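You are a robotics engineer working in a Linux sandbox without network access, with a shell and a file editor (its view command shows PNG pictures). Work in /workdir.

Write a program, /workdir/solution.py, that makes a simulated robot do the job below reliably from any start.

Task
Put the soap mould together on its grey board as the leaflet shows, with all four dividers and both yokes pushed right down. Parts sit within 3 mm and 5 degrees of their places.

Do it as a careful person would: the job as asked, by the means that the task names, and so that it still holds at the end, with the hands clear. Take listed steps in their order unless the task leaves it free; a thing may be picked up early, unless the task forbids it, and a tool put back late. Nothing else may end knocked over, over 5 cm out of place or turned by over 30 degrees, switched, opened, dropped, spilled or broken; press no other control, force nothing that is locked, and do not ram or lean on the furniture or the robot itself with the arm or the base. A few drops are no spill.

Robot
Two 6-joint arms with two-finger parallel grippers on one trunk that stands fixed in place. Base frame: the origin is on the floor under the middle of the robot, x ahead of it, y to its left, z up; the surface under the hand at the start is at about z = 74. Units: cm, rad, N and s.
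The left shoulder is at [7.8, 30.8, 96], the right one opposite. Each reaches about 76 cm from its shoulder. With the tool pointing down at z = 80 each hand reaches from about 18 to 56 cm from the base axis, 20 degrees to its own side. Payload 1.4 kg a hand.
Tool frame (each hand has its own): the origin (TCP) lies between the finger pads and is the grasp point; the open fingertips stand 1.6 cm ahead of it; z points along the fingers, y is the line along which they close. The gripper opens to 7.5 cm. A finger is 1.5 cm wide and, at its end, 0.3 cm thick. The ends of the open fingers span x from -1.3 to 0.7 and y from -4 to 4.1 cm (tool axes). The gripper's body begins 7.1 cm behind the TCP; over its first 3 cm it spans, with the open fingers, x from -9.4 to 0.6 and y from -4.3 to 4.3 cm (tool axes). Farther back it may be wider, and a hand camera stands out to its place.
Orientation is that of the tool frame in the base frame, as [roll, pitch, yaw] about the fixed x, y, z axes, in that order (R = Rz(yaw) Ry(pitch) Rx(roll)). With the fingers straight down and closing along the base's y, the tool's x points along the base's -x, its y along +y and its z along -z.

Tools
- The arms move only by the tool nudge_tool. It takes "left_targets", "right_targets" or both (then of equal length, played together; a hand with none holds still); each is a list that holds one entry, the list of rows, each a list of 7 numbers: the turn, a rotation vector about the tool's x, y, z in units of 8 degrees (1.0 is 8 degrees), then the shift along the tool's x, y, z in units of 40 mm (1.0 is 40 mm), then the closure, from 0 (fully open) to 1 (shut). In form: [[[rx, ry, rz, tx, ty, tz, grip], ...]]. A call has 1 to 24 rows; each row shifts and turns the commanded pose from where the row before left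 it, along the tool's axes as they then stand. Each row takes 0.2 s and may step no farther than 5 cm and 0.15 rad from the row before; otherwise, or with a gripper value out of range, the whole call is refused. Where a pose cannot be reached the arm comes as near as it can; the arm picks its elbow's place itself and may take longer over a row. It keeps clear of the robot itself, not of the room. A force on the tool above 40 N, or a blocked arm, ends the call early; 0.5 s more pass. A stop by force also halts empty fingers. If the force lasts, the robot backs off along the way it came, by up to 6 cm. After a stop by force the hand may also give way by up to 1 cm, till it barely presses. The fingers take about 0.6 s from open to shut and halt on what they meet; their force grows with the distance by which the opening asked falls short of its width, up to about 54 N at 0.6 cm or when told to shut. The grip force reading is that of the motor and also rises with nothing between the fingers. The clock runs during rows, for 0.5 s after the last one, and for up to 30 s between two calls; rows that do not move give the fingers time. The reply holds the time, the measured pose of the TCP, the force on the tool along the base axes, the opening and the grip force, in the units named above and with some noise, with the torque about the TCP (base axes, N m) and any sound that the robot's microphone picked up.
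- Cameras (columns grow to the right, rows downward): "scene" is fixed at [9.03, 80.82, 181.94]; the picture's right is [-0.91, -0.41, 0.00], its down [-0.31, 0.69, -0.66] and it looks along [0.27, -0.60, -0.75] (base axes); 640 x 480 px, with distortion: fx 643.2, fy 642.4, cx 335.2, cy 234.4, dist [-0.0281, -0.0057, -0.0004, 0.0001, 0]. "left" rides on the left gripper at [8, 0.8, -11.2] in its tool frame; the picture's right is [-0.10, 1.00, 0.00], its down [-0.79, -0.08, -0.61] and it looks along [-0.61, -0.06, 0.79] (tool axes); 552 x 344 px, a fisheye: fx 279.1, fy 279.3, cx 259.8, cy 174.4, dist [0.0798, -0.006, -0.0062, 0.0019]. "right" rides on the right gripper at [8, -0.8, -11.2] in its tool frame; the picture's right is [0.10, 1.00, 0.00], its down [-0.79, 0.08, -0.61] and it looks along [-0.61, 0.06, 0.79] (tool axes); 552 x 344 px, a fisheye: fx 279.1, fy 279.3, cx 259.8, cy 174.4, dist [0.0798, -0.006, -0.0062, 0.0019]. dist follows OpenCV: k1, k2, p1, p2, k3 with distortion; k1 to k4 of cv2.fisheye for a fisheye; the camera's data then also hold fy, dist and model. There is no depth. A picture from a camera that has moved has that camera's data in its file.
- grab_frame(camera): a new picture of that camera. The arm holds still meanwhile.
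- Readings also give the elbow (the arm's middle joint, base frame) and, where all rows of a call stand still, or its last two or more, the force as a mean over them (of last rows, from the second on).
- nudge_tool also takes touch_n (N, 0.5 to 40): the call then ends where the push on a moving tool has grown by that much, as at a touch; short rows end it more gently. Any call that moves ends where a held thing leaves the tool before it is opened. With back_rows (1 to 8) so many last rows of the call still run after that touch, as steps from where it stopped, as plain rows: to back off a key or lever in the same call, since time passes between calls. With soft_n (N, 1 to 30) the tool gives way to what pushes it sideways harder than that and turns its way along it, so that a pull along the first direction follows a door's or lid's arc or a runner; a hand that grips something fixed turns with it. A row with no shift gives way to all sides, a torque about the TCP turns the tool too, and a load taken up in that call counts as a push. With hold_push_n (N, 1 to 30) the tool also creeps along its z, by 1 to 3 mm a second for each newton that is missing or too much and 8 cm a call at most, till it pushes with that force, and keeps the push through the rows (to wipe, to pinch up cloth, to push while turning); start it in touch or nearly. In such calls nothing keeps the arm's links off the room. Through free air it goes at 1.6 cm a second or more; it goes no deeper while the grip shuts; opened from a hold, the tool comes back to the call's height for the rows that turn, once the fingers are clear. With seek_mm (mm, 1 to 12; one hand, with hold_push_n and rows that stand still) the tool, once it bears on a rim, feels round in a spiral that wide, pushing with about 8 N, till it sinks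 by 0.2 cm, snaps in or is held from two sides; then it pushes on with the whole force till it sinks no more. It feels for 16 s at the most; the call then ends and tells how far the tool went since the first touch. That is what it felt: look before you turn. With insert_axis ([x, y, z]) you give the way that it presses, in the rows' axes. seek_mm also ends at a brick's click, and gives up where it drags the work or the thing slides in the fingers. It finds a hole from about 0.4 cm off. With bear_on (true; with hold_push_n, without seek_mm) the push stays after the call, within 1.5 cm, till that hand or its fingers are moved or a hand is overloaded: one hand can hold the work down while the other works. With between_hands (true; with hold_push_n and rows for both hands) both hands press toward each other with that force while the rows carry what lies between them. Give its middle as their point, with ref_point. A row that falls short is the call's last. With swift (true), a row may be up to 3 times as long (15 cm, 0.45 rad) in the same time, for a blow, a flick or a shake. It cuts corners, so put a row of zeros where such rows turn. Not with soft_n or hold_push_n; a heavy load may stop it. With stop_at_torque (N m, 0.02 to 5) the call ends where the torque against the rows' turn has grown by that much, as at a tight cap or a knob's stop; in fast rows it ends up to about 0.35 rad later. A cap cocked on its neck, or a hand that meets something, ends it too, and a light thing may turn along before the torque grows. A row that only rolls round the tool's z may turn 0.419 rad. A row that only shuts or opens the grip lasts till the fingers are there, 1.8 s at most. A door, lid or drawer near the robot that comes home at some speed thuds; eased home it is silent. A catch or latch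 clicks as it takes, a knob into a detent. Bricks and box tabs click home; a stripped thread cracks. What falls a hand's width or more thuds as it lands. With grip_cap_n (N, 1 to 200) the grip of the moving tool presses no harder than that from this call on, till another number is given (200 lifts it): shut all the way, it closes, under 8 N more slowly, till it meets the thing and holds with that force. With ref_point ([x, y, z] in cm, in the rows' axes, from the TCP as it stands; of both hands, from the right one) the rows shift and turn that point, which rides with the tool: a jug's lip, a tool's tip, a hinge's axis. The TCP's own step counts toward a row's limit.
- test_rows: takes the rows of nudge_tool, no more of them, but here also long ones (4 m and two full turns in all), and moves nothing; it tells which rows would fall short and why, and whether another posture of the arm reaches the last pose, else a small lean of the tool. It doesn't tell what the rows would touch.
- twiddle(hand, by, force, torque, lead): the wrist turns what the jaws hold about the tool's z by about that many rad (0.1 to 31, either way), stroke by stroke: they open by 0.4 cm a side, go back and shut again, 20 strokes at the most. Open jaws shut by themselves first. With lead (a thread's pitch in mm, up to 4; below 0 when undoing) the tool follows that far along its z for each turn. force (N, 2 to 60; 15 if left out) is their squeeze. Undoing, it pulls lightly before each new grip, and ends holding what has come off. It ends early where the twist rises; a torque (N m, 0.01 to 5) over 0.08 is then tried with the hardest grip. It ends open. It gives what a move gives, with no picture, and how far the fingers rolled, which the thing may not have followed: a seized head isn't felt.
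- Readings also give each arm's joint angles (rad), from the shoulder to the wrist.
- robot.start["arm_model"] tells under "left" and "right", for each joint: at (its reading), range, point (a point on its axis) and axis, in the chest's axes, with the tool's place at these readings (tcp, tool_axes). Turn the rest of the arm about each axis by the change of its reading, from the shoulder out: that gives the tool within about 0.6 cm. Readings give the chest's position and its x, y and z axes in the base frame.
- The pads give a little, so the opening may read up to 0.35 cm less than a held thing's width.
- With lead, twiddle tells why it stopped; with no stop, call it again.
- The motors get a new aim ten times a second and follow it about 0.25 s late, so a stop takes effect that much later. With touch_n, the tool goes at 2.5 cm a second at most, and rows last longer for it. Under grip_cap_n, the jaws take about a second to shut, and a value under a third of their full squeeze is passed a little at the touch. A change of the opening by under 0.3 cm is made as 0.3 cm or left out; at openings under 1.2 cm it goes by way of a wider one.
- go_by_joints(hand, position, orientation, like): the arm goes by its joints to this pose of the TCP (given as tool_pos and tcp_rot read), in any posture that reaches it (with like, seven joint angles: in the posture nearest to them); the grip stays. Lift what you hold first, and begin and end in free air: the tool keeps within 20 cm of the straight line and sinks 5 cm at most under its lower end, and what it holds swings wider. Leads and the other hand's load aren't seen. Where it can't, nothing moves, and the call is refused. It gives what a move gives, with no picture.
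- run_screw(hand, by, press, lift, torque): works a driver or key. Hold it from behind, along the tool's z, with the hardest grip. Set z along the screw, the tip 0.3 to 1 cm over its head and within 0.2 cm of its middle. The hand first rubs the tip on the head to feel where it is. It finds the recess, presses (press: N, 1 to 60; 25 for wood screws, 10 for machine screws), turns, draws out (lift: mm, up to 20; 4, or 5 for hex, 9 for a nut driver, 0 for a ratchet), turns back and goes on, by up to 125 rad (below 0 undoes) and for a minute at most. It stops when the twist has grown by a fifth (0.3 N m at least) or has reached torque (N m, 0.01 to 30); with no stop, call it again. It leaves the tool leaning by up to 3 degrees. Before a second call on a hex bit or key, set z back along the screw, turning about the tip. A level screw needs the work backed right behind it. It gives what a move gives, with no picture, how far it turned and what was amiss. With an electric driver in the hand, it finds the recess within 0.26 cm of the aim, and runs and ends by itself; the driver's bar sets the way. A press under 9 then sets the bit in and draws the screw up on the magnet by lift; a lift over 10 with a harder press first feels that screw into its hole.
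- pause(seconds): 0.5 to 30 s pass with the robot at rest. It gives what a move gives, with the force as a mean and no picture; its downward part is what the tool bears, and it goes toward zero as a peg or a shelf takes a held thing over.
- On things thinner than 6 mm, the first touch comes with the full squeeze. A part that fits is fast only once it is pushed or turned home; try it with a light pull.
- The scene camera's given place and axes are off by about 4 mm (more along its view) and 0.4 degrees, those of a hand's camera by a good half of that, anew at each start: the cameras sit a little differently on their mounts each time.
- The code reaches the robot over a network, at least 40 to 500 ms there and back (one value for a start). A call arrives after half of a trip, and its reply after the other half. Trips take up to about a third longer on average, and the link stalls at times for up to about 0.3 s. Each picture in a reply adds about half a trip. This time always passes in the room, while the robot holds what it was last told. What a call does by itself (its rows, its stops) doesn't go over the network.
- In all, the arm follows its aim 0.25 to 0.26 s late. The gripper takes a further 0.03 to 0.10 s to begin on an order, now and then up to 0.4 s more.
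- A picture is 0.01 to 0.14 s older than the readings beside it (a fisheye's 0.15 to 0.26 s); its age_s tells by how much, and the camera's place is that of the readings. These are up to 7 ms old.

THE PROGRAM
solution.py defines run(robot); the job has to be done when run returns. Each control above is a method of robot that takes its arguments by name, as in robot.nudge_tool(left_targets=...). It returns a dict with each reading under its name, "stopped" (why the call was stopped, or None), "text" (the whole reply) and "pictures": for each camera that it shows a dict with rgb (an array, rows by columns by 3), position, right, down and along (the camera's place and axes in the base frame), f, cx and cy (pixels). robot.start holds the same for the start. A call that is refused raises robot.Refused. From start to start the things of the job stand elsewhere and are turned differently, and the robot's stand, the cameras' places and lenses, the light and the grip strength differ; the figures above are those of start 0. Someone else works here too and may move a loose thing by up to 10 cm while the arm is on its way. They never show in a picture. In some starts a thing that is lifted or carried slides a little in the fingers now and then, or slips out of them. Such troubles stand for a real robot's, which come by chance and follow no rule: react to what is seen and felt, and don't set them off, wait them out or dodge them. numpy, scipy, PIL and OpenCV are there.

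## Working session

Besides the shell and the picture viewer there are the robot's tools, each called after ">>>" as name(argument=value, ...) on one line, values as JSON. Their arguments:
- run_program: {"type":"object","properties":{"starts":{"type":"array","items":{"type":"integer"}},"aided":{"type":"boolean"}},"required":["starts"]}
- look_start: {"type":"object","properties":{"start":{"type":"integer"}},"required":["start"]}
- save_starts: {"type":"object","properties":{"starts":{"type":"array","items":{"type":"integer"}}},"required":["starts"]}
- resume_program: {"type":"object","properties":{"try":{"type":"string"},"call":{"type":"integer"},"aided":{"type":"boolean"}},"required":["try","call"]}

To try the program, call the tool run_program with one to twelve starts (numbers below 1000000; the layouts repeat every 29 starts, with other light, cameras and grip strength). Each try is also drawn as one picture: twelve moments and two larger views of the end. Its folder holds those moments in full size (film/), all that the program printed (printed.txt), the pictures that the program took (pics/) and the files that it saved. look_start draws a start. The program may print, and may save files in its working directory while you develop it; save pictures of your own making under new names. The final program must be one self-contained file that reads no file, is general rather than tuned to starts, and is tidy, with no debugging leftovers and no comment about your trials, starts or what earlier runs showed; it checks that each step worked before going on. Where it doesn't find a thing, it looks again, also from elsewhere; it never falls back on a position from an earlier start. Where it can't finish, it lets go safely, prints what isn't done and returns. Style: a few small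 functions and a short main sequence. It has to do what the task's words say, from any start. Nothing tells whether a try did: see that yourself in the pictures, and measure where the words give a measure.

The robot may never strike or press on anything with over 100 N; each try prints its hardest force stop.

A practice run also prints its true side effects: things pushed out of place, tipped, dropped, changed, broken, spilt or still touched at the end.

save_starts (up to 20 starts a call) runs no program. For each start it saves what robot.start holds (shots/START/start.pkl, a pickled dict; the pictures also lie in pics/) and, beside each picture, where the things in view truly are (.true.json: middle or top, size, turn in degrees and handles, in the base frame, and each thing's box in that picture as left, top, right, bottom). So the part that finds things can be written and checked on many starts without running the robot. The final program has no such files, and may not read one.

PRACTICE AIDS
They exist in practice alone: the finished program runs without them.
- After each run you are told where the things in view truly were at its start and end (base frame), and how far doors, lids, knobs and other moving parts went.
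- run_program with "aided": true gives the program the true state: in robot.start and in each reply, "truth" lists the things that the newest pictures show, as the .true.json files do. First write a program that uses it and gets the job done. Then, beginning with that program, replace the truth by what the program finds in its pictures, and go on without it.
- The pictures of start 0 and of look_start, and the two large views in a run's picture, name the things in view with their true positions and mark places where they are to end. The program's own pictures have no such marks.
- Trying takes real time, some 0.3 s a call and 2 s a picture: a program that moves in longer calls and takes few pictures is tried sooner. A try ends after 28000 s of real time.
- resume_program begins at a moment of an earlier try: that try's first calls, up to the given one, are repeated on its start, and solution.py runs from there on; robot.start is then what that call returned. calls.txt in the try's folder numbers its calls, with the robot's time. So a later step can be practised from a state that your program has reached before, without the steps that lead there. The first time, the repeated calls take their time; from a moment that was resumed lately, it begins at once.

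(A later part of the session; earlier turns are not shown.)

>>> run_program(starts=[239,240,241,242,243,244,245,246,247,248,249,250])

```text
start 239: the program ran to its end; ended at 814 s after 551 calls; force stops 0; side effects: none; picture: runs/034_start239/film.png
truly, at the start (base frame, cm): mould side middle [43.5, 16.5, 76.8], turned 10.0 degrees; mould end middle [35.3, -31.9, 76.7], turned -3.0 degrees; yoke middle [41.5, 38.7, 75.5], turned -95.0 degrees; mould side middle [52.5, 29.7, 76.8], turned 8.0 degrees; mould end middle [41.8, -35.0, 76.7], turned 1.0 degrees; yoke middle [30.6, -12.6, 75.5], turned -21.0 degrees; long divider middle [52.0, -23.3, 76.9], turned 0.0 degrees; cross divider middle [52.0, -27.1, 76.9], turned -90.0 degrees; cross divider middle [52.0, -30.9, 76.9], turned -90.0 degrees; cross divider middle [52.0, -34.7, 76.9], turned -90.0 degrees; leaflet middle [67.6, 0.0, 88.7], turned -90.0 degrees; scent can middle [58.7, 43.0, 83.0], turned -90.0 degrees
truly, at the end (base frame, cm): mould side middle [38.7, -2.1, 78.2], turned 90.0 degrees; mould end middle [45.4, -11.8, 78.1], turned -90.0 degrees; yoke middle [45.5, 10.2, 80.2], turned -90.0 degrees; mould side middle [52.3, -2.0, 78.2], turned -90.0 degrees; mould end middle [45.5, 7.8, 78.1], turned 90.0 degrees; yoke middle [45.5, -14.2, 80.2], turned -90.0 degrees; long divider middle [45.4, -2.1, 78.5], turned 90.0 degrees; cross divider middle [45.5, 2.4, 78.5], turned -90.0 degrees; cross divider middle [45.5, -2.2, 78.5], turned -90.0 degrees; cross divider middle [45.4, -6.6, 78.5], turned -90.0 degrees; red coupling middle [30.7, 48.9, 74.9], turned 180.0 degrees; yellow coupling middle [35.7, 48.9, 74.9], turned 180.0 degrees; green coupling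 middle [40.7, 48.9, 74.9], turned 180.0 degrees; blue coupling middle [45.3, 48.9, 74.9], turned -180.0 degrees; scent can middle [58.7, 43.0, 83.0], turned -90.0 degrees; colour can middle [58.7, 56.0, 83.0], turned -90.0 degrees
The mould is together.

start 240: the program ran to its end; ended at 1039 s after 635 calls; force stops 0; side effects: none; picture: runs/034_start240/film.png
truly, at the start (base frame, cm): mould side middle [41.3, 17.6, 76.8], turned 0.0 degrees; mould end middle [30.0, -25.8, 76.7], turned -152.0 degrees; yoke middle [36.9, 30.8, 75.5], turned 101.0 degrees; mould side middle [47.1, 23.7, 76.8], turned -180.0 degrees; mould end middle [42.8, -31.8, 76.7], turned 9.0 degrees; yoke middle [32.3, 1.6, 75.5], turned 174.0 degrees; long divider middle [52.0, -23.3, 76.9], turned 0.0 degrees; cross divider middle [52.0, -27.1, 76.9], turned -90.0 degrees; cross divider middle [52.0, -30.9, 76.9], turned -90.0 degrees; cross divider middle [52.0, -34.7, 76.9], turned -90.0 degrees; leaflet middle [67.6, 0.0, 88.7], turned -90.0 degrees
truly, at the end (base frame, cm): mould side middle [52.4, -2.1, 78.2], turned -90.0 degrees; mould end middle [45.5, -11.8, 78.1], turned -90.0 degrees; yoke middle [45.6, 10.1, 80.2], turned 90.0 degrees; mould side middle [38.7, -2.1, 78.2], turned 90.0 degrees; mould end middle [45.4, 7.7, 78.1], turned 90.0 degrees; yoke middle [45.5, -14.2, 80.2], turned 90.0 degrees; long divider middle [45.4, -2.1, 78.5], turned 90.0 degrees; cross divider middle [45.4, -6.6, 78.5], turned -90.0 degrees; cross divider middle [45.4, 2.4, 78.5], turned -90.0 degrees; cross divider middle [45.5, -2.1, 78.5], turned -90.0 degrees; red coupling middle [30.7, 48.9, 74.9], turned 180.0 degrees; yellow coupling middle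 [35.7, 48.9, 74.9], turned 180.0 degrees; green coupling middle [40.7, 48.9, 74.9], turned 180.0 degrees; blue coupling middle [45.3, 48.9, 74.9], turned -180.0 degrees; scent can middle [58.7, 43.0, 83.0], turned -90.0 degrees; colour can middle [58.7, 56.0, 83.0], turned -90.0 degrees
The mould is together.

start 241: the program ran to its end; ended at 845 s after 500 calls; force stops 0; side effects: none; picture: runs/034_start241/film.png
truly, at the start (base frame, cm): mould side middle [43.6, 18.1, 76.8], turned -4.0 degrees; mould end middle [34.1, -27.5, 76.7], turned 151.0 degrees; yoke middle [37.9, 32.5, 75.5], turned 89.0 degrees; mould side middle [44.4, 22.6, 76.8], turned 180.0 degrees; mould end middle [56.2, -40.5, 76.7], turned 87.0 degrees; yoke middle [30.7, -1.1, 75.5], turned 14.0 degrees; long divider middle [52.0, -23.3, 76.9], turned 0.0 degrees; cross divider middle [52.0, -27.1, 76.9], turned -90.0 degrees; cross divider middle [52.0, -30.9, 76.9], turned -90.0 degrees; cross divider middle [52.0, -34.7, 76.9], turned -90.0 degrees; leaflet middle [67.7, 0.4, 88.7], turned -89.0 degrees; red coupling middle [30.7, 48.9, 74.9], turned 180.0 degrees; yellow coupling middle [35.7, 48.9, 74.9], turned 180.0 degrees; scent can middle [58.7, 43.0, 83.0], turned -90.0 degrees; green coupling middle [40.7, 48.9, 74.9], turned 180.0 degrees
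truly, at the end (base frame, cm): mould side middle [52.3, -2.0, 78.2], turned -90.0 degrees; mould end middle [45.5, -11.8, 78.1], turned -90.0 degrees; yoke middle [45.5, 10.2, 80.2], turned 90.0 degrees; mould side middle [38.6, -2.0, 78.2], turned 90.0 degrees; mould end middle [45.4, 7.8, 78.1], turned 90.0 degrees; yoke middle [45.4, -14.2, 80.2], turned -90.0 degrees; long divider middle [45.5, -2.0, 78.5], turned 90.0 degrees; cross divider middle [45.5, -6.4, 78.5], turned -90.0 degrees; cross divider middle [45.5, -2.0, 78.5], turned -90.0 degrees; cross divider middle [45.4, 2.5, 78.5], turned -90.0 degrees; red coupling middle [30.7, 48.9, 74.9], turned 180.0 degrees; yellow coupling middle [35.7, 48.9, 74.9], turned 180.0 degrees; green coupling middle [40.7, 48.9, 74.9], turned 180.0 degrees; blue coupling middle [45.3, 48.9, 74.9], turned -180.0 degrees; scent can middle [58.7, 43.0, 83.0], turned -90.0 degrees; colour can middle [58.7, 56.0, 83.0], turned -90.0 degrees
The mould is together.

start 242: the program ran to its end; ended at 834 s after 543 calls; force stops 0; side effects: none; picture: runs/034_start242/film.png
truly, at the start (base frame, cm): mould side middle [40.6, 19.9, 76.8], turned 1.0 degrees; mould end middle [32.6, -35.6, 76.7], turned 4.0 degrees; yoke middle [43.6, 31.3, 75.5], turned -94.0 degrees; mould side middle [45.4, 24.3, 76.8], turned -179.0 degrees; mould end middle [56.0, -40.0, 76.7], turned -117.0 degrees; yoke middle [30.9, 4.3, 75.5], turned -163.0 degrees; long divider middle [52.0, -23.3, 76.9], turned 0.0 degrees; cross divider middle [52.0, -27.1, 76.9], turned -90.0 degrees; cross divider middle [52.0, -30.9, 76.9], turned -90.0 degrees; cross divider middle [52.0, -34.7, 76.9], turned -90.0 degrees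; leaflet middle [67.6, 0.0, 88.7], turned -90.0 degrees
truly, at the end (base frame, cm): mould side middle [52.4, -2.0, 78.2], turned -90.0 degrees; mould end middle [45.5, 7.7, 78.1], turned 90.0 degrees; yoke middle [45.6, 10.1, 80.2], turned -90.0 degrees; mould side middle [38.7, -2.1, 78.2], turned 90.0 degrees; mould end middle [45.5, -11.8, 78.1], turned -90.0 degrees; yoke middle [45.5, -14.2, 80.2], turned 90.0 degrees; long divider middle [45.5, -2.1, 78.5], turned 90.0 degrees; cross divider middle [45.6, -6.5, 78.5], turned -90.0 degrees; cross divider middle [45.5, -2.1, 78.5], turned -90.0 degrees; cross divider middle [45.6, 2.5, 78.5], turned -90.0 degrees; red coupling middle [30.7, 48.9, 74.9], turned 180.0 degrees; yellow coupling middle [35.7, 48.9, 74.9], turned 180.0 degrees; green coupling middle [40.7, 48.9, 74.9], turned 180.0 degrees; blue coupling middle [45.3, 48.9, 74.9], turned -180.0 degrees; scent can middle [58.7, 43.0, 83.0], turned -90.0 degrees; colour can middle [58.7, 56.0, 83.0], turned -90.0 degrees
Setback: the end has slid too far in the fingers.
The mould is together.

start 243: the program ran to its end; ended at 766 s after 477 calls; force stops 0; side effects: none; picture: runs/034_start243/film.png
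truly, at the start (base frame, cm): mould side middle [34.4, 16.1, 76.8], turned 169.0 degrees; mould end middle [26.2, -33.8, 76.7], turned -3.0 degrees; yoke middle [31.4, 35.6, 75.5], turned -102.0 degrees; mould side middle [31.0, 25.3, 76.8], turned 179.0 degrees; mould end middle [32.5, -34.5, 76.7], turned -13.0 degrees; yoke middle [21.0, -5.4, 75.5], turned -25.0 degrees; long divider middle [42.0, -23.3, 76.9], turned 0.0 degrees; cross divider middle [42.0, -27.1, 76.9], turned -90.0 degrees; cross divider middle [42.0, -30.9, 76.9], turned -90.0 degrees; cross divider middle [42.0, -34.7, 76.9], turned -90.0 degrees; leaflet middle [57.6, 0.0, 88.7], turned -90.0 degrees
truly, at the end (base frame, cm): mould side middle [42.3, -1.9, 78.2], turned -90.0 degrees; mould end middle [35.5, -11.8, 78.1], turned -90.0 degrees; yoke middle [35.5, 10.3, 80.2], turned -90.0 degrees; mould side middle [28.6, -2.0, 78.2], turned 90.0 degrees; mould end middle [35.5, 7.7, 78.1], turned 90.0 degrees; yoke middle [35.5, -14.2, 80.2], turned 90.0 degrees; long divider middle [35.5, -2.0, 78.5], turned 90.0 degrees; cross divider middle [35.5, -6.5, 78.5], turned -90.0 degrees; cross divider middle [35.5, -2.1, 78.5], turned -90.0 degrees; cross divider middle [35.5, 2.5, 78.5], turned -90.0 degrees; red coupling middle [20.7, 48.9, 74.9], turned 180.0 degrees; green coupling middle [30.7, 48.9, 74.9], turned 180.0 degrees; scent can middle [48.7, 43.0, 83.0], turned -90.0 degrees; blue coupling middle [35.3, 48.9, 74.9], turned -180.0 degrees; colour can middle [48.7, 56.0, 83.0], turned -90.0 degrees
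The mould is together.

start 244: the program ran to its end; ended at 730 s after 461 calls; force stops 0; side effects: none; picture: runs/034_start244/film.png
truly, at the start (base frame, cm): mould side middle [45.5, 16.6, 76.8], turned -2.0 degrees; mould end middle [37.7, -34.9, 76.7], turned 75.0 degrees; yoke middle [45.6, 35.5, 75.5], turned -12.0 degrees; mould side middle [43.3, 21.9, 76.8], turned -174.0 degrees; mould end middle [34.0, -40.8, 76.7], turned -86.0 degrees; yoke middle [30.8, 3.3, 75.5], turned -165.0 degrees; long divider middle [52.0, -23.3, 76.9], turned 0.0 degrees; cross divider middle [52.0, -27.1, 76.9], turned -90.0 degrees; cross divider middle [52.0, -30.9, 76.9], turned -90.0 degrees; cross divider middle [52.0, -34.7, 76.9], turned -90.0 degrees; leaflet middle [67.6, 0.0, 88.7], turned -90.0 degrees
truly, at the end (base frame, cm): mould side middle [52.3, -2.0, 78.2], turned -90.0 degrees; mould end middle [45.5, 7.8, 78.1], turned 90.0 degrees; yoke middle [45.5, 10.2, 80.2], turned -90.0 degrees; mould side middle [38.6, -2.0, 78.2], turned 90.0 degrees; mould end middle [45.5, -11.8, 78.1], turned -90.0 degrees; yoke middle [45.5, -14.2, 80.2], turned 90.0 degrees; long divider middle [45.5, -2.1, 78.5], turned 90.0 degrees; cross divider middle [45.6, -6.5, 78.5], turned -90.0 degrees; cross divider middle [45.4, 2.4, 78.5], turned -90.0 degrees; cross divider middle [45.5, -2.1, 78.5], turned -90.0 degrees; red coupling middle [30.7, 48.9, 74.9], turned 180.0 degrees; yellow coupling middle [35.7, 48.9, 74.9], turned 180.0 degrees; green coupling middle [40.7, 48.9, 74.9], turned 180.0 degrees; blue coupling middle [45.3, 48.9, 74.9], turned -180.0 degrees; scent can middle [58.7, 43.0, 83.0], turned -90.0 degrees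; colour can middle [58.7, 56.0, 83.0], turned -90.0 degrees
The mould is together.

start 245: the program ran to its end; ended at 831 s after 494 calls; force stops 0; side effects: none; picture: runs/034_start245/film.png
truly, at the start (base frame, cm): mould side middle [50.3, 14.7, 76.8], turned -1.0 degrees; mould end middle [34.7, -27.9, 76.7], turned 160.0 degrees; yoke middle [41.5, 30.9, 75.5], turned -127.0 degrees; mould side middle [50.5, 18.5, 76.8], turned 180.0 degrees; mould end middle [45.8, -39.1, 76.7], turned 4.0 degrees; yoke middle [34.6, -8.2, 75.5], turned -158.0 degrees; long divider middle [57.0, -28.3, 76.9], turned 0.0 degrees; cross divider middle [57.0, -32.1, 76.9], turned -90.0 degrees; cross divider middle [57.0, -35.9, 76.9], turned -90.0 degrees; cross divider middle [57.0, -39.7, 76.9], turned -90.0 degrees; red coupling middle [35.7, 43.9, 74.9], turned 180.0 degrees; yellow coupling middle [40.7, 43.9, 74.9], turned 180.0 degrees; green coupling middle [45.7, 43.9, 74.9], turned 180.0 degrees; blue coupling middle [50.3, 43.9, 74.9], turned -180.0 degrees; scent can middle [63.7, 38.0, 83.0], turned -90.0 degrees; colour can middle [63.7, 51.0, 83.0], turned -90.0 degrees
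truly, at the end (base frame, cm): mould side middle [57.3, -6.9, 78.2], turned -90.0 degrees; mould end middle [50.4, -16.8, 78.1], turned -90.0 degrees; yoke middle [50.5, 5.1, 80.2], turned -90.0 degrees; mould side middle [43.6, -7.0, 78.2], turned 90.0 degrees; mould end middle [50.5, 2.8, 78.1], turned 90.0 degrees; yoke middle [50.5, -19.2, 80.2], turned 90.0 degrees; long divider middle [50.4, -7.1, 78.5], turned 90.0 degrees; cross divider middle [50.4, -11.5, 78.5], turned -90.0 degrees; cross divider middle [50.5, -7.0, 78.5], turned -90.0 degrees; cross divider middle [50.5, -2.5, 78.5], turned -90.0 degrees; red coupling middle [35.7, 43.9, 74.9], turned 180.0 degrees; yellow coupling middle [40.7, 43.9, 74.9], turned 180.0 degrees; green coupling middle [45.7, 43.9, 74.9], turned 180.0 degrees; blue coupling middle [50.3, 43.9, 74.9], turned -180.0 degrees; scent can middle [63.7, 38.0, 83.0], turned -90.0 degrees
The mould is together.

start 246: the program ran to its end; ended at 761 s after 455 calls; force stops 0; side effects: none; picture: runs/034_start246/film.png
truly, at the start (base frame, cm): mould side middle [40.8, 28.1, 76.8], turned -6.0 degrees; mould end middle [29.4, -41.1, 76.7], turned -110.0 degrees; yoke middle [42.8, 20.3, 75.5], turned -81.0 degrees; mould side middle [37.1, 11.9, 76.8], turned 179.0 degrees; mould end middle [28.7, -24.7, 76.7], turned 165.0 degrees; yoke middle [26.5, -1.8, 75.5], turned -170.0 degrees; long divider middle [47.0, -28.3, 76.9], turned 0.0 degrees; cross divider middle [47.0, -32.1, 76.9], turned -90.0 degrees; cross divider middle [47.0, -35.9, 76.9], turned -90.0 degrees; cross divider middle [47.0, -39.7, 76.9], turned -90.0 degrees; leaflet middle [62.6, -5.0, 88.7], turned -90.0 degrees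; red coupling middle [25.7, 43.9, 74.9], turned 180.0 degrees; yellow coupling middle [30.7, 43.9, 74.9], turned 180.0 degrees; scent can middle [53.7, 38.0, 83.0], turned -90.0 degrees; green coupling middle [35.7, 43.9, 74.9], turned 180.0 degrees
truly, at the end (base frame, cm): mould side middle [47.3, -7.0, 78.2], turned -90.0 degrees; mould end middle [40.4, -16.8, 78.1], turned -91.0 degrees; yoke middle [40.6, 5.2, 80.2], turned -91.0 degrees; mould side middle [33.6, -6.9, 78.2], turned 90.0 degrees; mould end middle [40.5, 2.8, 78.1], turned 89.0 degrees; yoke middle [40.5, -19.2, 80.2], turned 89.0 degrees; long divider middle [40.4, -7.0, 78.5], turned 90.0 degrees; cross divider middle [40.5, -11.4, 78.5], turned -90.0 degrees; cross divider middle [40.4, -7.0, 78.5], turned -90.0 degrees; cross divider middle [40.5, -2.4, 78.5], turned -90.0 degrees; red coupling middle [25.7, 43.9, 74.9], turned 180.0 degrees; yellow coupling middle [30.7, 43.9, 74.9], turned 180.0 degrees; green coupling middle [35.7, 43.9, 74.9], turned 180.0 degrees; blue coupling middle [40.3, 43.9, 74.9], turned -180.0 degrees; scent can middle [53.7, 38.0, 83.0], turned -90.0 degrees; colour can middle [53.7, 51.0, 83.0], turned -90.0 degrees
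The mould is together.

start 247: the program ran to its end; ended at 810 s after 472 calls; force stops 0; side effects: none; picture: runs/034_start247/film.png
truly, at the start (base frame, cm): mould side middle [57.2, -9.1, 76.8], turned -96.0 degrees; mould end middle [34.9, -28.8, 76.7], turned 6.0 degrees; yoke middle [34.7, 26.6, 75.5], turned 141.0 degrees; mould side middle [42.7, 15.7, 76.8], turned -176.0 degrees; mould end middle [29.3, -42.4, 76.7], turned 171.0 degrees; yoke middle [29.0, -3.8, 75.5], turned -180.0 degrees; long divider middle [52.0, -33.3, 76.9], turned 0.0 degrees; cross divider middle [52.0, -37.1, 76.9], turned -90.0 degrees; cross divider middle [52.0, -40.9, 76.9], turned -90.0 degrees; cross divider middle [52.0, -44.7, 76.9], turned -90.0 degrees; red coupling middle [30.7, 38.9, 74.9], turned -180.0 degrees; leaflet middle [67.6, -10.0, 88.7], turned -90.0 degrees; yellow coupling middle [35.7, 38.9, 74.9], turned -180.0 degrees; green coupling middle [40.7, 38.9, 74.9], turned -180.0 degrees
truly, at the end (base frame, cm): mould side middle [52.3, -12.0, 78.2], turned -90.0 degrees; mould end middle [45.5, -2.3, 78.1], turned 90.0 degrees; yoke middle [45.5, 0.1, 80.2], turned 90.0 degrees; mould side middle [38.6, -12.0, 78.2], turned 90.0 degrees; mould end middle [45.5, -21.8, 78.1], turned -90.0 degrees; yoke middle [45.5, -24.2, 80.2], turned 90.0 degrees; long divider middle [45.5, -12.0, 78.5], turned 90.0 degrees; cross divider middle [45.6, -16.5, 78.5], turned -90.0 degrees; cross divider middle [45.5, -12.1, 78.5], turned -90.0 degrees; cross divider middle [45.5, -7.5, 78.5], turned -90.0 degrees; red coupling middle [30.7, 38.9, 74.9], turned -180.0 degrees; yellow coupling middle [35.7, 38.9, 74.9], turned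 -180.0 degrees; green coupling middle [40.7, 38.9, 74.9], turned -180.0 degrees; blue coupling middle [45.3, 38.9, 74.9], turned -180.0 degrees; scent can middle [58.7, 33.0, 83.0], turned -90.0 degrees; colour can middle [58.7, 46.0, 83.0], turned -90.0 degrees
The mould is together.

start 248: the program ran to its end; ended at 698 s after 462 calls; force stops 0; side effects: none; picture: runs/034_start248/film.png
truly, at the start (base frame, cm): mould side middle [48.1, 14.1, 76.8], turned 1.0 degrees; mould end middle [40.9, -34.3, 76.7], turned 163.0 degrees; yoke middle [42.8, 31.8, 75.5], turned -58.0 degrees; mould side middle [56.2, 20.1, 76.8], turned 173.0 degrees; mould end middle [40.9, -44.0, 76.7], turned 98.0 degrees; yoke middle [33.9, -0.8, 75.5], turned -7.0 degrees; long divider middle [57.0, -28.3, 76.9], turned 0.0 degrees; cross divider middle [57.0, -32.1, 76.9], turned -90.0 degrees; cross divider middle [57.0, -35.9, 76.9], turned -90.0 degrees; cross divider middle [57.0, -39.7, 76.9], turned -90.0 degrees; red coupling middle [35.7, 43.9, 74.9], turned 180.0 degrees; yellow coupling middle [40.7, 43.9, 74.9], turned 180.0 degrees; green coupling middle [45.7, 43.9, 74.9], turned 180.0 degrees; blue coupling middle [50.3, 43.9, 74.9], turned -180.0 degrees; scent can middle [63.7, 38.0, 83.0], turned -90.0 degrees; colour can middle [63.7, 51.0, 83.0], turned -90.0 degrees
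truly, at the end (base frame, cm): mould side middle [57.4, -6.9, 78.2], turned -90.0 degrees; mould end middle [50.5, -16.8, 78.1], turned -90.0 degrees; yoke middle [50.6, 5.2, 80.2], turned -90.0 degrees; mould side middle [43.6, -7.0, 78.2], turned 90.0 degrees; mould end middle [50.4, 2.8, 78.1], turned 90.0 degrees; yoke middle [50.5, -19.2, 80.2], turned -89.0 degrees; long divider middle [50.5, -6.9, 78.5], turned 90.0 degrees; cross divider middle [50.6, -11.4, 78.5], turned -89.0 degrees; cross divider middle [50.5, -6.9, 78.5], turned -89.0 degrees; cross divider middle [50.5, -2.4, 78.5], turned -89.0 degrees; red coupling middle [35.7, 43.9, 74.9], turned 180.0 degrees; yellow coupling middle [40.7, 43.9, 74.9], turned 180.0 degrees; green coupling middle [45.7, 43.9, 74.9], turned 180.0 degrees; blue coupling middle [50.3, 43.9, 74.9], turned -180.0 degrees; scent can middle [63.7, 38.0, 83.0], turned -90.0 degrees
The mould is together.

start 249: the program ran to its end; ended at 851 s after 487 calls; force stops 0; side effects: none; picture: runs/034_start249/film.png
truly, at the start (base frame, cm): mould side middle [41.0, 15.9, 76.8], turned 9.0 degrees; mould end middle [31.5, -26.4, 76.7], turned -29.0 degrees; yoke middle [45.1, 31.6, 75.5], turned -110.0 degrees; mould side middle [41.3, 23.4, 76.8], turned 180.0 degrees; mould end middle [40.8, -34.4, 76.7], turned 158.0 degrees; yoke middle [32.1, 0.0, 75.5], turned -10.0 degrees; long divider middle [52.0, -23.3, 76.9], turned 0.0 degrees; cross divider middle [52.0, -27.1, 76.9], turned -90.0 degrees; cross divider middle [52.0, -30.9, 76.9], turned -90.0 degrees; cross divider middle [52.0, -34.7, 76.9], turned -90.0 degrees; leaflet middle [68.1, 0.7, 88.7], turned -89.0 degrees
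truly, at the end (base frame, cm): mould side middle [52.3, -2.1, 78.2], turned -90.0 degrees; mould end middle [45.5, 7.8, 78.1], turned 90.0 degrees; yoke middle [45.5, 10.2, 80.2], turned -91.0 degrees; mould side middle [38.6, -2.0, 78.2], turned 90.0 degrees; mould end middle [45.4, -11.8, 78.1], turned -90.0 degrees; yoke middle [45.5, -14.2, 80.2], turned -90.0 degrees; long divider middle [45.4, -1.9, 78.5], turned 90.0 degrees; cross divider middle [45.4, -6.4, 78.5], turned -90.0 degrees; cross divider middle [45.5, 2.6, 78.5], turned -90.0 degrees; cross divider middle [45.4, -1.9, 78.5], turned -90.0 degrees; red coupling middle [30.7, 48.9, 74.9], turned 180.0 degrees; yellow coupling middle [35.7, 48.9, 74.9], turned 180.0 degrees; green coupling middle [40.7, 48.9, 74.9], turned 180.0 degrees; blue coupling middle [45.3, 48.9, 74.9], turned -180.0 degrees; scent can middle [58.7, 43.0, 83.0], turned -90.0 degrees; colour can middle [58.7, 56.0, 83.0], turned -90.0 degrees
The mould is together.

start 250: the program ran to its end; ended at 718 s after 437 calls; force stops 0; side effects: none; picture: runs/034_start250/film.png
truly, at the start (base frame, cm): mould side middle [45.5, 14.0, 76.8], turned 3.0 degrees; mould end middle [33.9, -29.9, 76.7], turned -42.0 degrees; yoke middle [34.1, 29.0, 75.5], turned 42.0 degrees; mould side middle [45.5, 18.5, 76.8], turned 180.0 degrees; mould end middle [56.1, -18.0, 76.7], turned 179.0 degrees; yoke middle [31.1, 0.7, 75.5], turned 163.0 degrees; long divider middle [52.0, -28.3, 76.9], turned 0.0 degrees; cross divider middle [52.0, -32.1, 76.9], turned -90.0 degrees; cross divider middle [52.0, -35.9, 76.9], turned -90.0 degrees; cross divider middle [52.0, -39.7, 76.9], turned -90.0 degrees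; leaflet middle [68.1, -0.5, 88.7], turned -90.0 degrees; red coupling middle [30.7, 43.9, 74.9], turned 180.0 degrees
truly, at the end (base frame, cm): mould side middle [52.3, -7.0, 78.2], turned -90.0 degrees; mould end middle [45.4, -16.7, 78.1], turned -90.0 degrees; yoke middle [45.5, 5.2, 80.2], turned 90.0 degrees; mould side middle [38.6, -6.9, 78.2], turned 90.0 degrees; mould end middle [45.4, 2.9, 78.1], turned 90.0 degrees; yoke middle [45.5, -19.2, 80.2], turned 90.0 degrees; long divider middle [45.5, -7.0, 78.5], turned 90.0 degrees; cross divider middle [45.4, -11.4, 78.5], turned -90.0 degrees; cross divider middle [45.5, -6.9, 78.5], turned -90.0 degrees; cross divider middle [45.5, -2.5, 78.5], turned -90.0 degrees; red coupling middle [30.7, 43.9, 74.9], turned 180.0 degrees; yellow coupling middle [35.7, 43.9, 74.9], turned 180.0 degrees; green coupling middle [40.7, 43.9, 74.9], turned 180.0 degrees; blue coupling middle [45.3, 43.9, 74.9], turned -180.0 degrees; scent can middle [58.7, 38.0, 83.0], turned -90.0 degrees; colour can middle [58.7, 51.0, 83.0], turned -90.0 degrees
The mould is together.
```

```bash
cd /workdir && cmp solution.py runs/034_start239/solution.py && echo same file; ls runs/034_start242; python3 - <<'E'
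import numpy as np
# board middle (from the layout), then the reported end places: sides, ends, yokes, long, crosses
R={239:((45.5,-2),[(38.7,-2.1),(52.3,-2.0),(45.4,-11.8),(45.5,7.8),(45.5,10.2),(45.5,-14.2),(45.4,-2.1),(45.5,2.4),(45.5,-2.2),(45.4,-6.6)]),
240:((45.5,-2),[(52.4,-2.1),(45.5,-11.8),(45.6,10.1),(38.7,-2.1),(45.4,7.7),(45.5,-14.2),(45.4,-2.1),(45.4,-6.6),(45.4,2.4),(45.5,-2.1)]),
241:((45.5,-2),[(52.3,-2.0),(45.5,-11.8),(45.5,10.2),(38.6,-2.0),(45.4,7.8),(45.4,-14.2),(45.5,-2.0),(45.5,-6.4),(45.5,-2.0),(45.4,2.5)]),
242:((45.5,-2),[(52.4,-2.0),(45.5,7.7),(45.6,10.1),(38.7,-2.1),(45.5,-11.8),(45.5,-14.2),(45.5,-2.1),(45.6,-6.5),(45.5,-2.1),(45.6,2.5)]),
243:((35.5,-2),[(42.3,-1.9),(35.5,-11.8),(35.5,10.3),(28.6,-2.0),(35.5,7.7),(35.5,-14.2),(35.5,-2.0),(35.5,-6.5),(35.5,-2.1),(35.5,2.5)]),
244:((45.5,-2),[(52.3,-2.0),(45.5,7.8),(45.5,10.2),(38.6,-2.0),(45.5,-11.8),(45.5,-14.2),(45.5,-2.1),(45.6,-6.5),(45.4,2.4),(45.5,-2.1)]),
245:((50.5,-7),[(57.3,-6.9),(50.4,-16.8),(50.5,5.1),(43.6,-7.0),(50.5,2.8),(50.5,-19.2),(50.4,-7.1),(50.4,-11.5),(50.5,-7.0),(50.5,-2.5)]),
246:((40.5,-7),[(47.3,-7.0),(40.4,-16.8),(40.6,5.2),(33.6,-6.9),(40.5,2.8),(40.5,-19.2),(40.4,-7.0),(40.5,-11.4),(40.4,-7.0),(40.5,-2.4)]),
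247:((45.5,-12),[(52.3,-12.0),(45.5,-2.3),(45.5,0.1),(38.6,-12.0),(45.5,-21.8),(45.5,-24.2),(45.5,-12.0),(45.6,-16.5),(45.5,-12.1),(45.5,-7.5)]),
248:((50.5,-7),[(57.4,-6.9),(50.5,-16.8),(50.6,5.2),(43.6,-7.0),(50.4,2.8),(50.5,-19.2),(50.5,-6.9),(50.6,-11.4),(50.5,-6.9),(50.5,-2.4)]),
249:((45.5,-2),[(52.3,-2.1),(45.5,7.8),(45.5,10.2),(38.6,-2.0),(45.4,-11.8),(45.5,-14.2),(45.4,-1.9),(45.4,-6.4),(45.5,2.6),(45.4,-1.9)]),
250:((45.5,-7),[(52.3,-7.0),(45.4,-16.7),(45.5,5.2),(38.6,-6.9),(45.4,2.9),(45.5,-19.2),(45.5,-7.0),(45.4,-11.4),(45.5,-6.9),(45.5,-2.5)])}
S=np.array([(6.875,0),(-6.875,0)]+[(0,y) for y in (9.775,-9.775,12.2,-12.2,0,4.5,-4.5)])
for s,(c,P) in R.items(): print(s,'worst mm',round(10*np.linalg.norm((np.array(P)-c)[:,None]-S,axis=2).min(1).max(),1))
E
```

```text
same file
calls.txt
film
film.png
pics
printed.txt
solution.py
239 worst mm 2.0
240 worst mm 1.4
241 worst mm 1.0
242 worst mm 1.4
243 worst mm 1.3
244 worst mm 1.4
245 worst mm 1.4
246 worst mm 1.0
247 worst mm 1.0
248 worst mm 1.4
249 worst mm 1.4
250 worst mm 1.6
```

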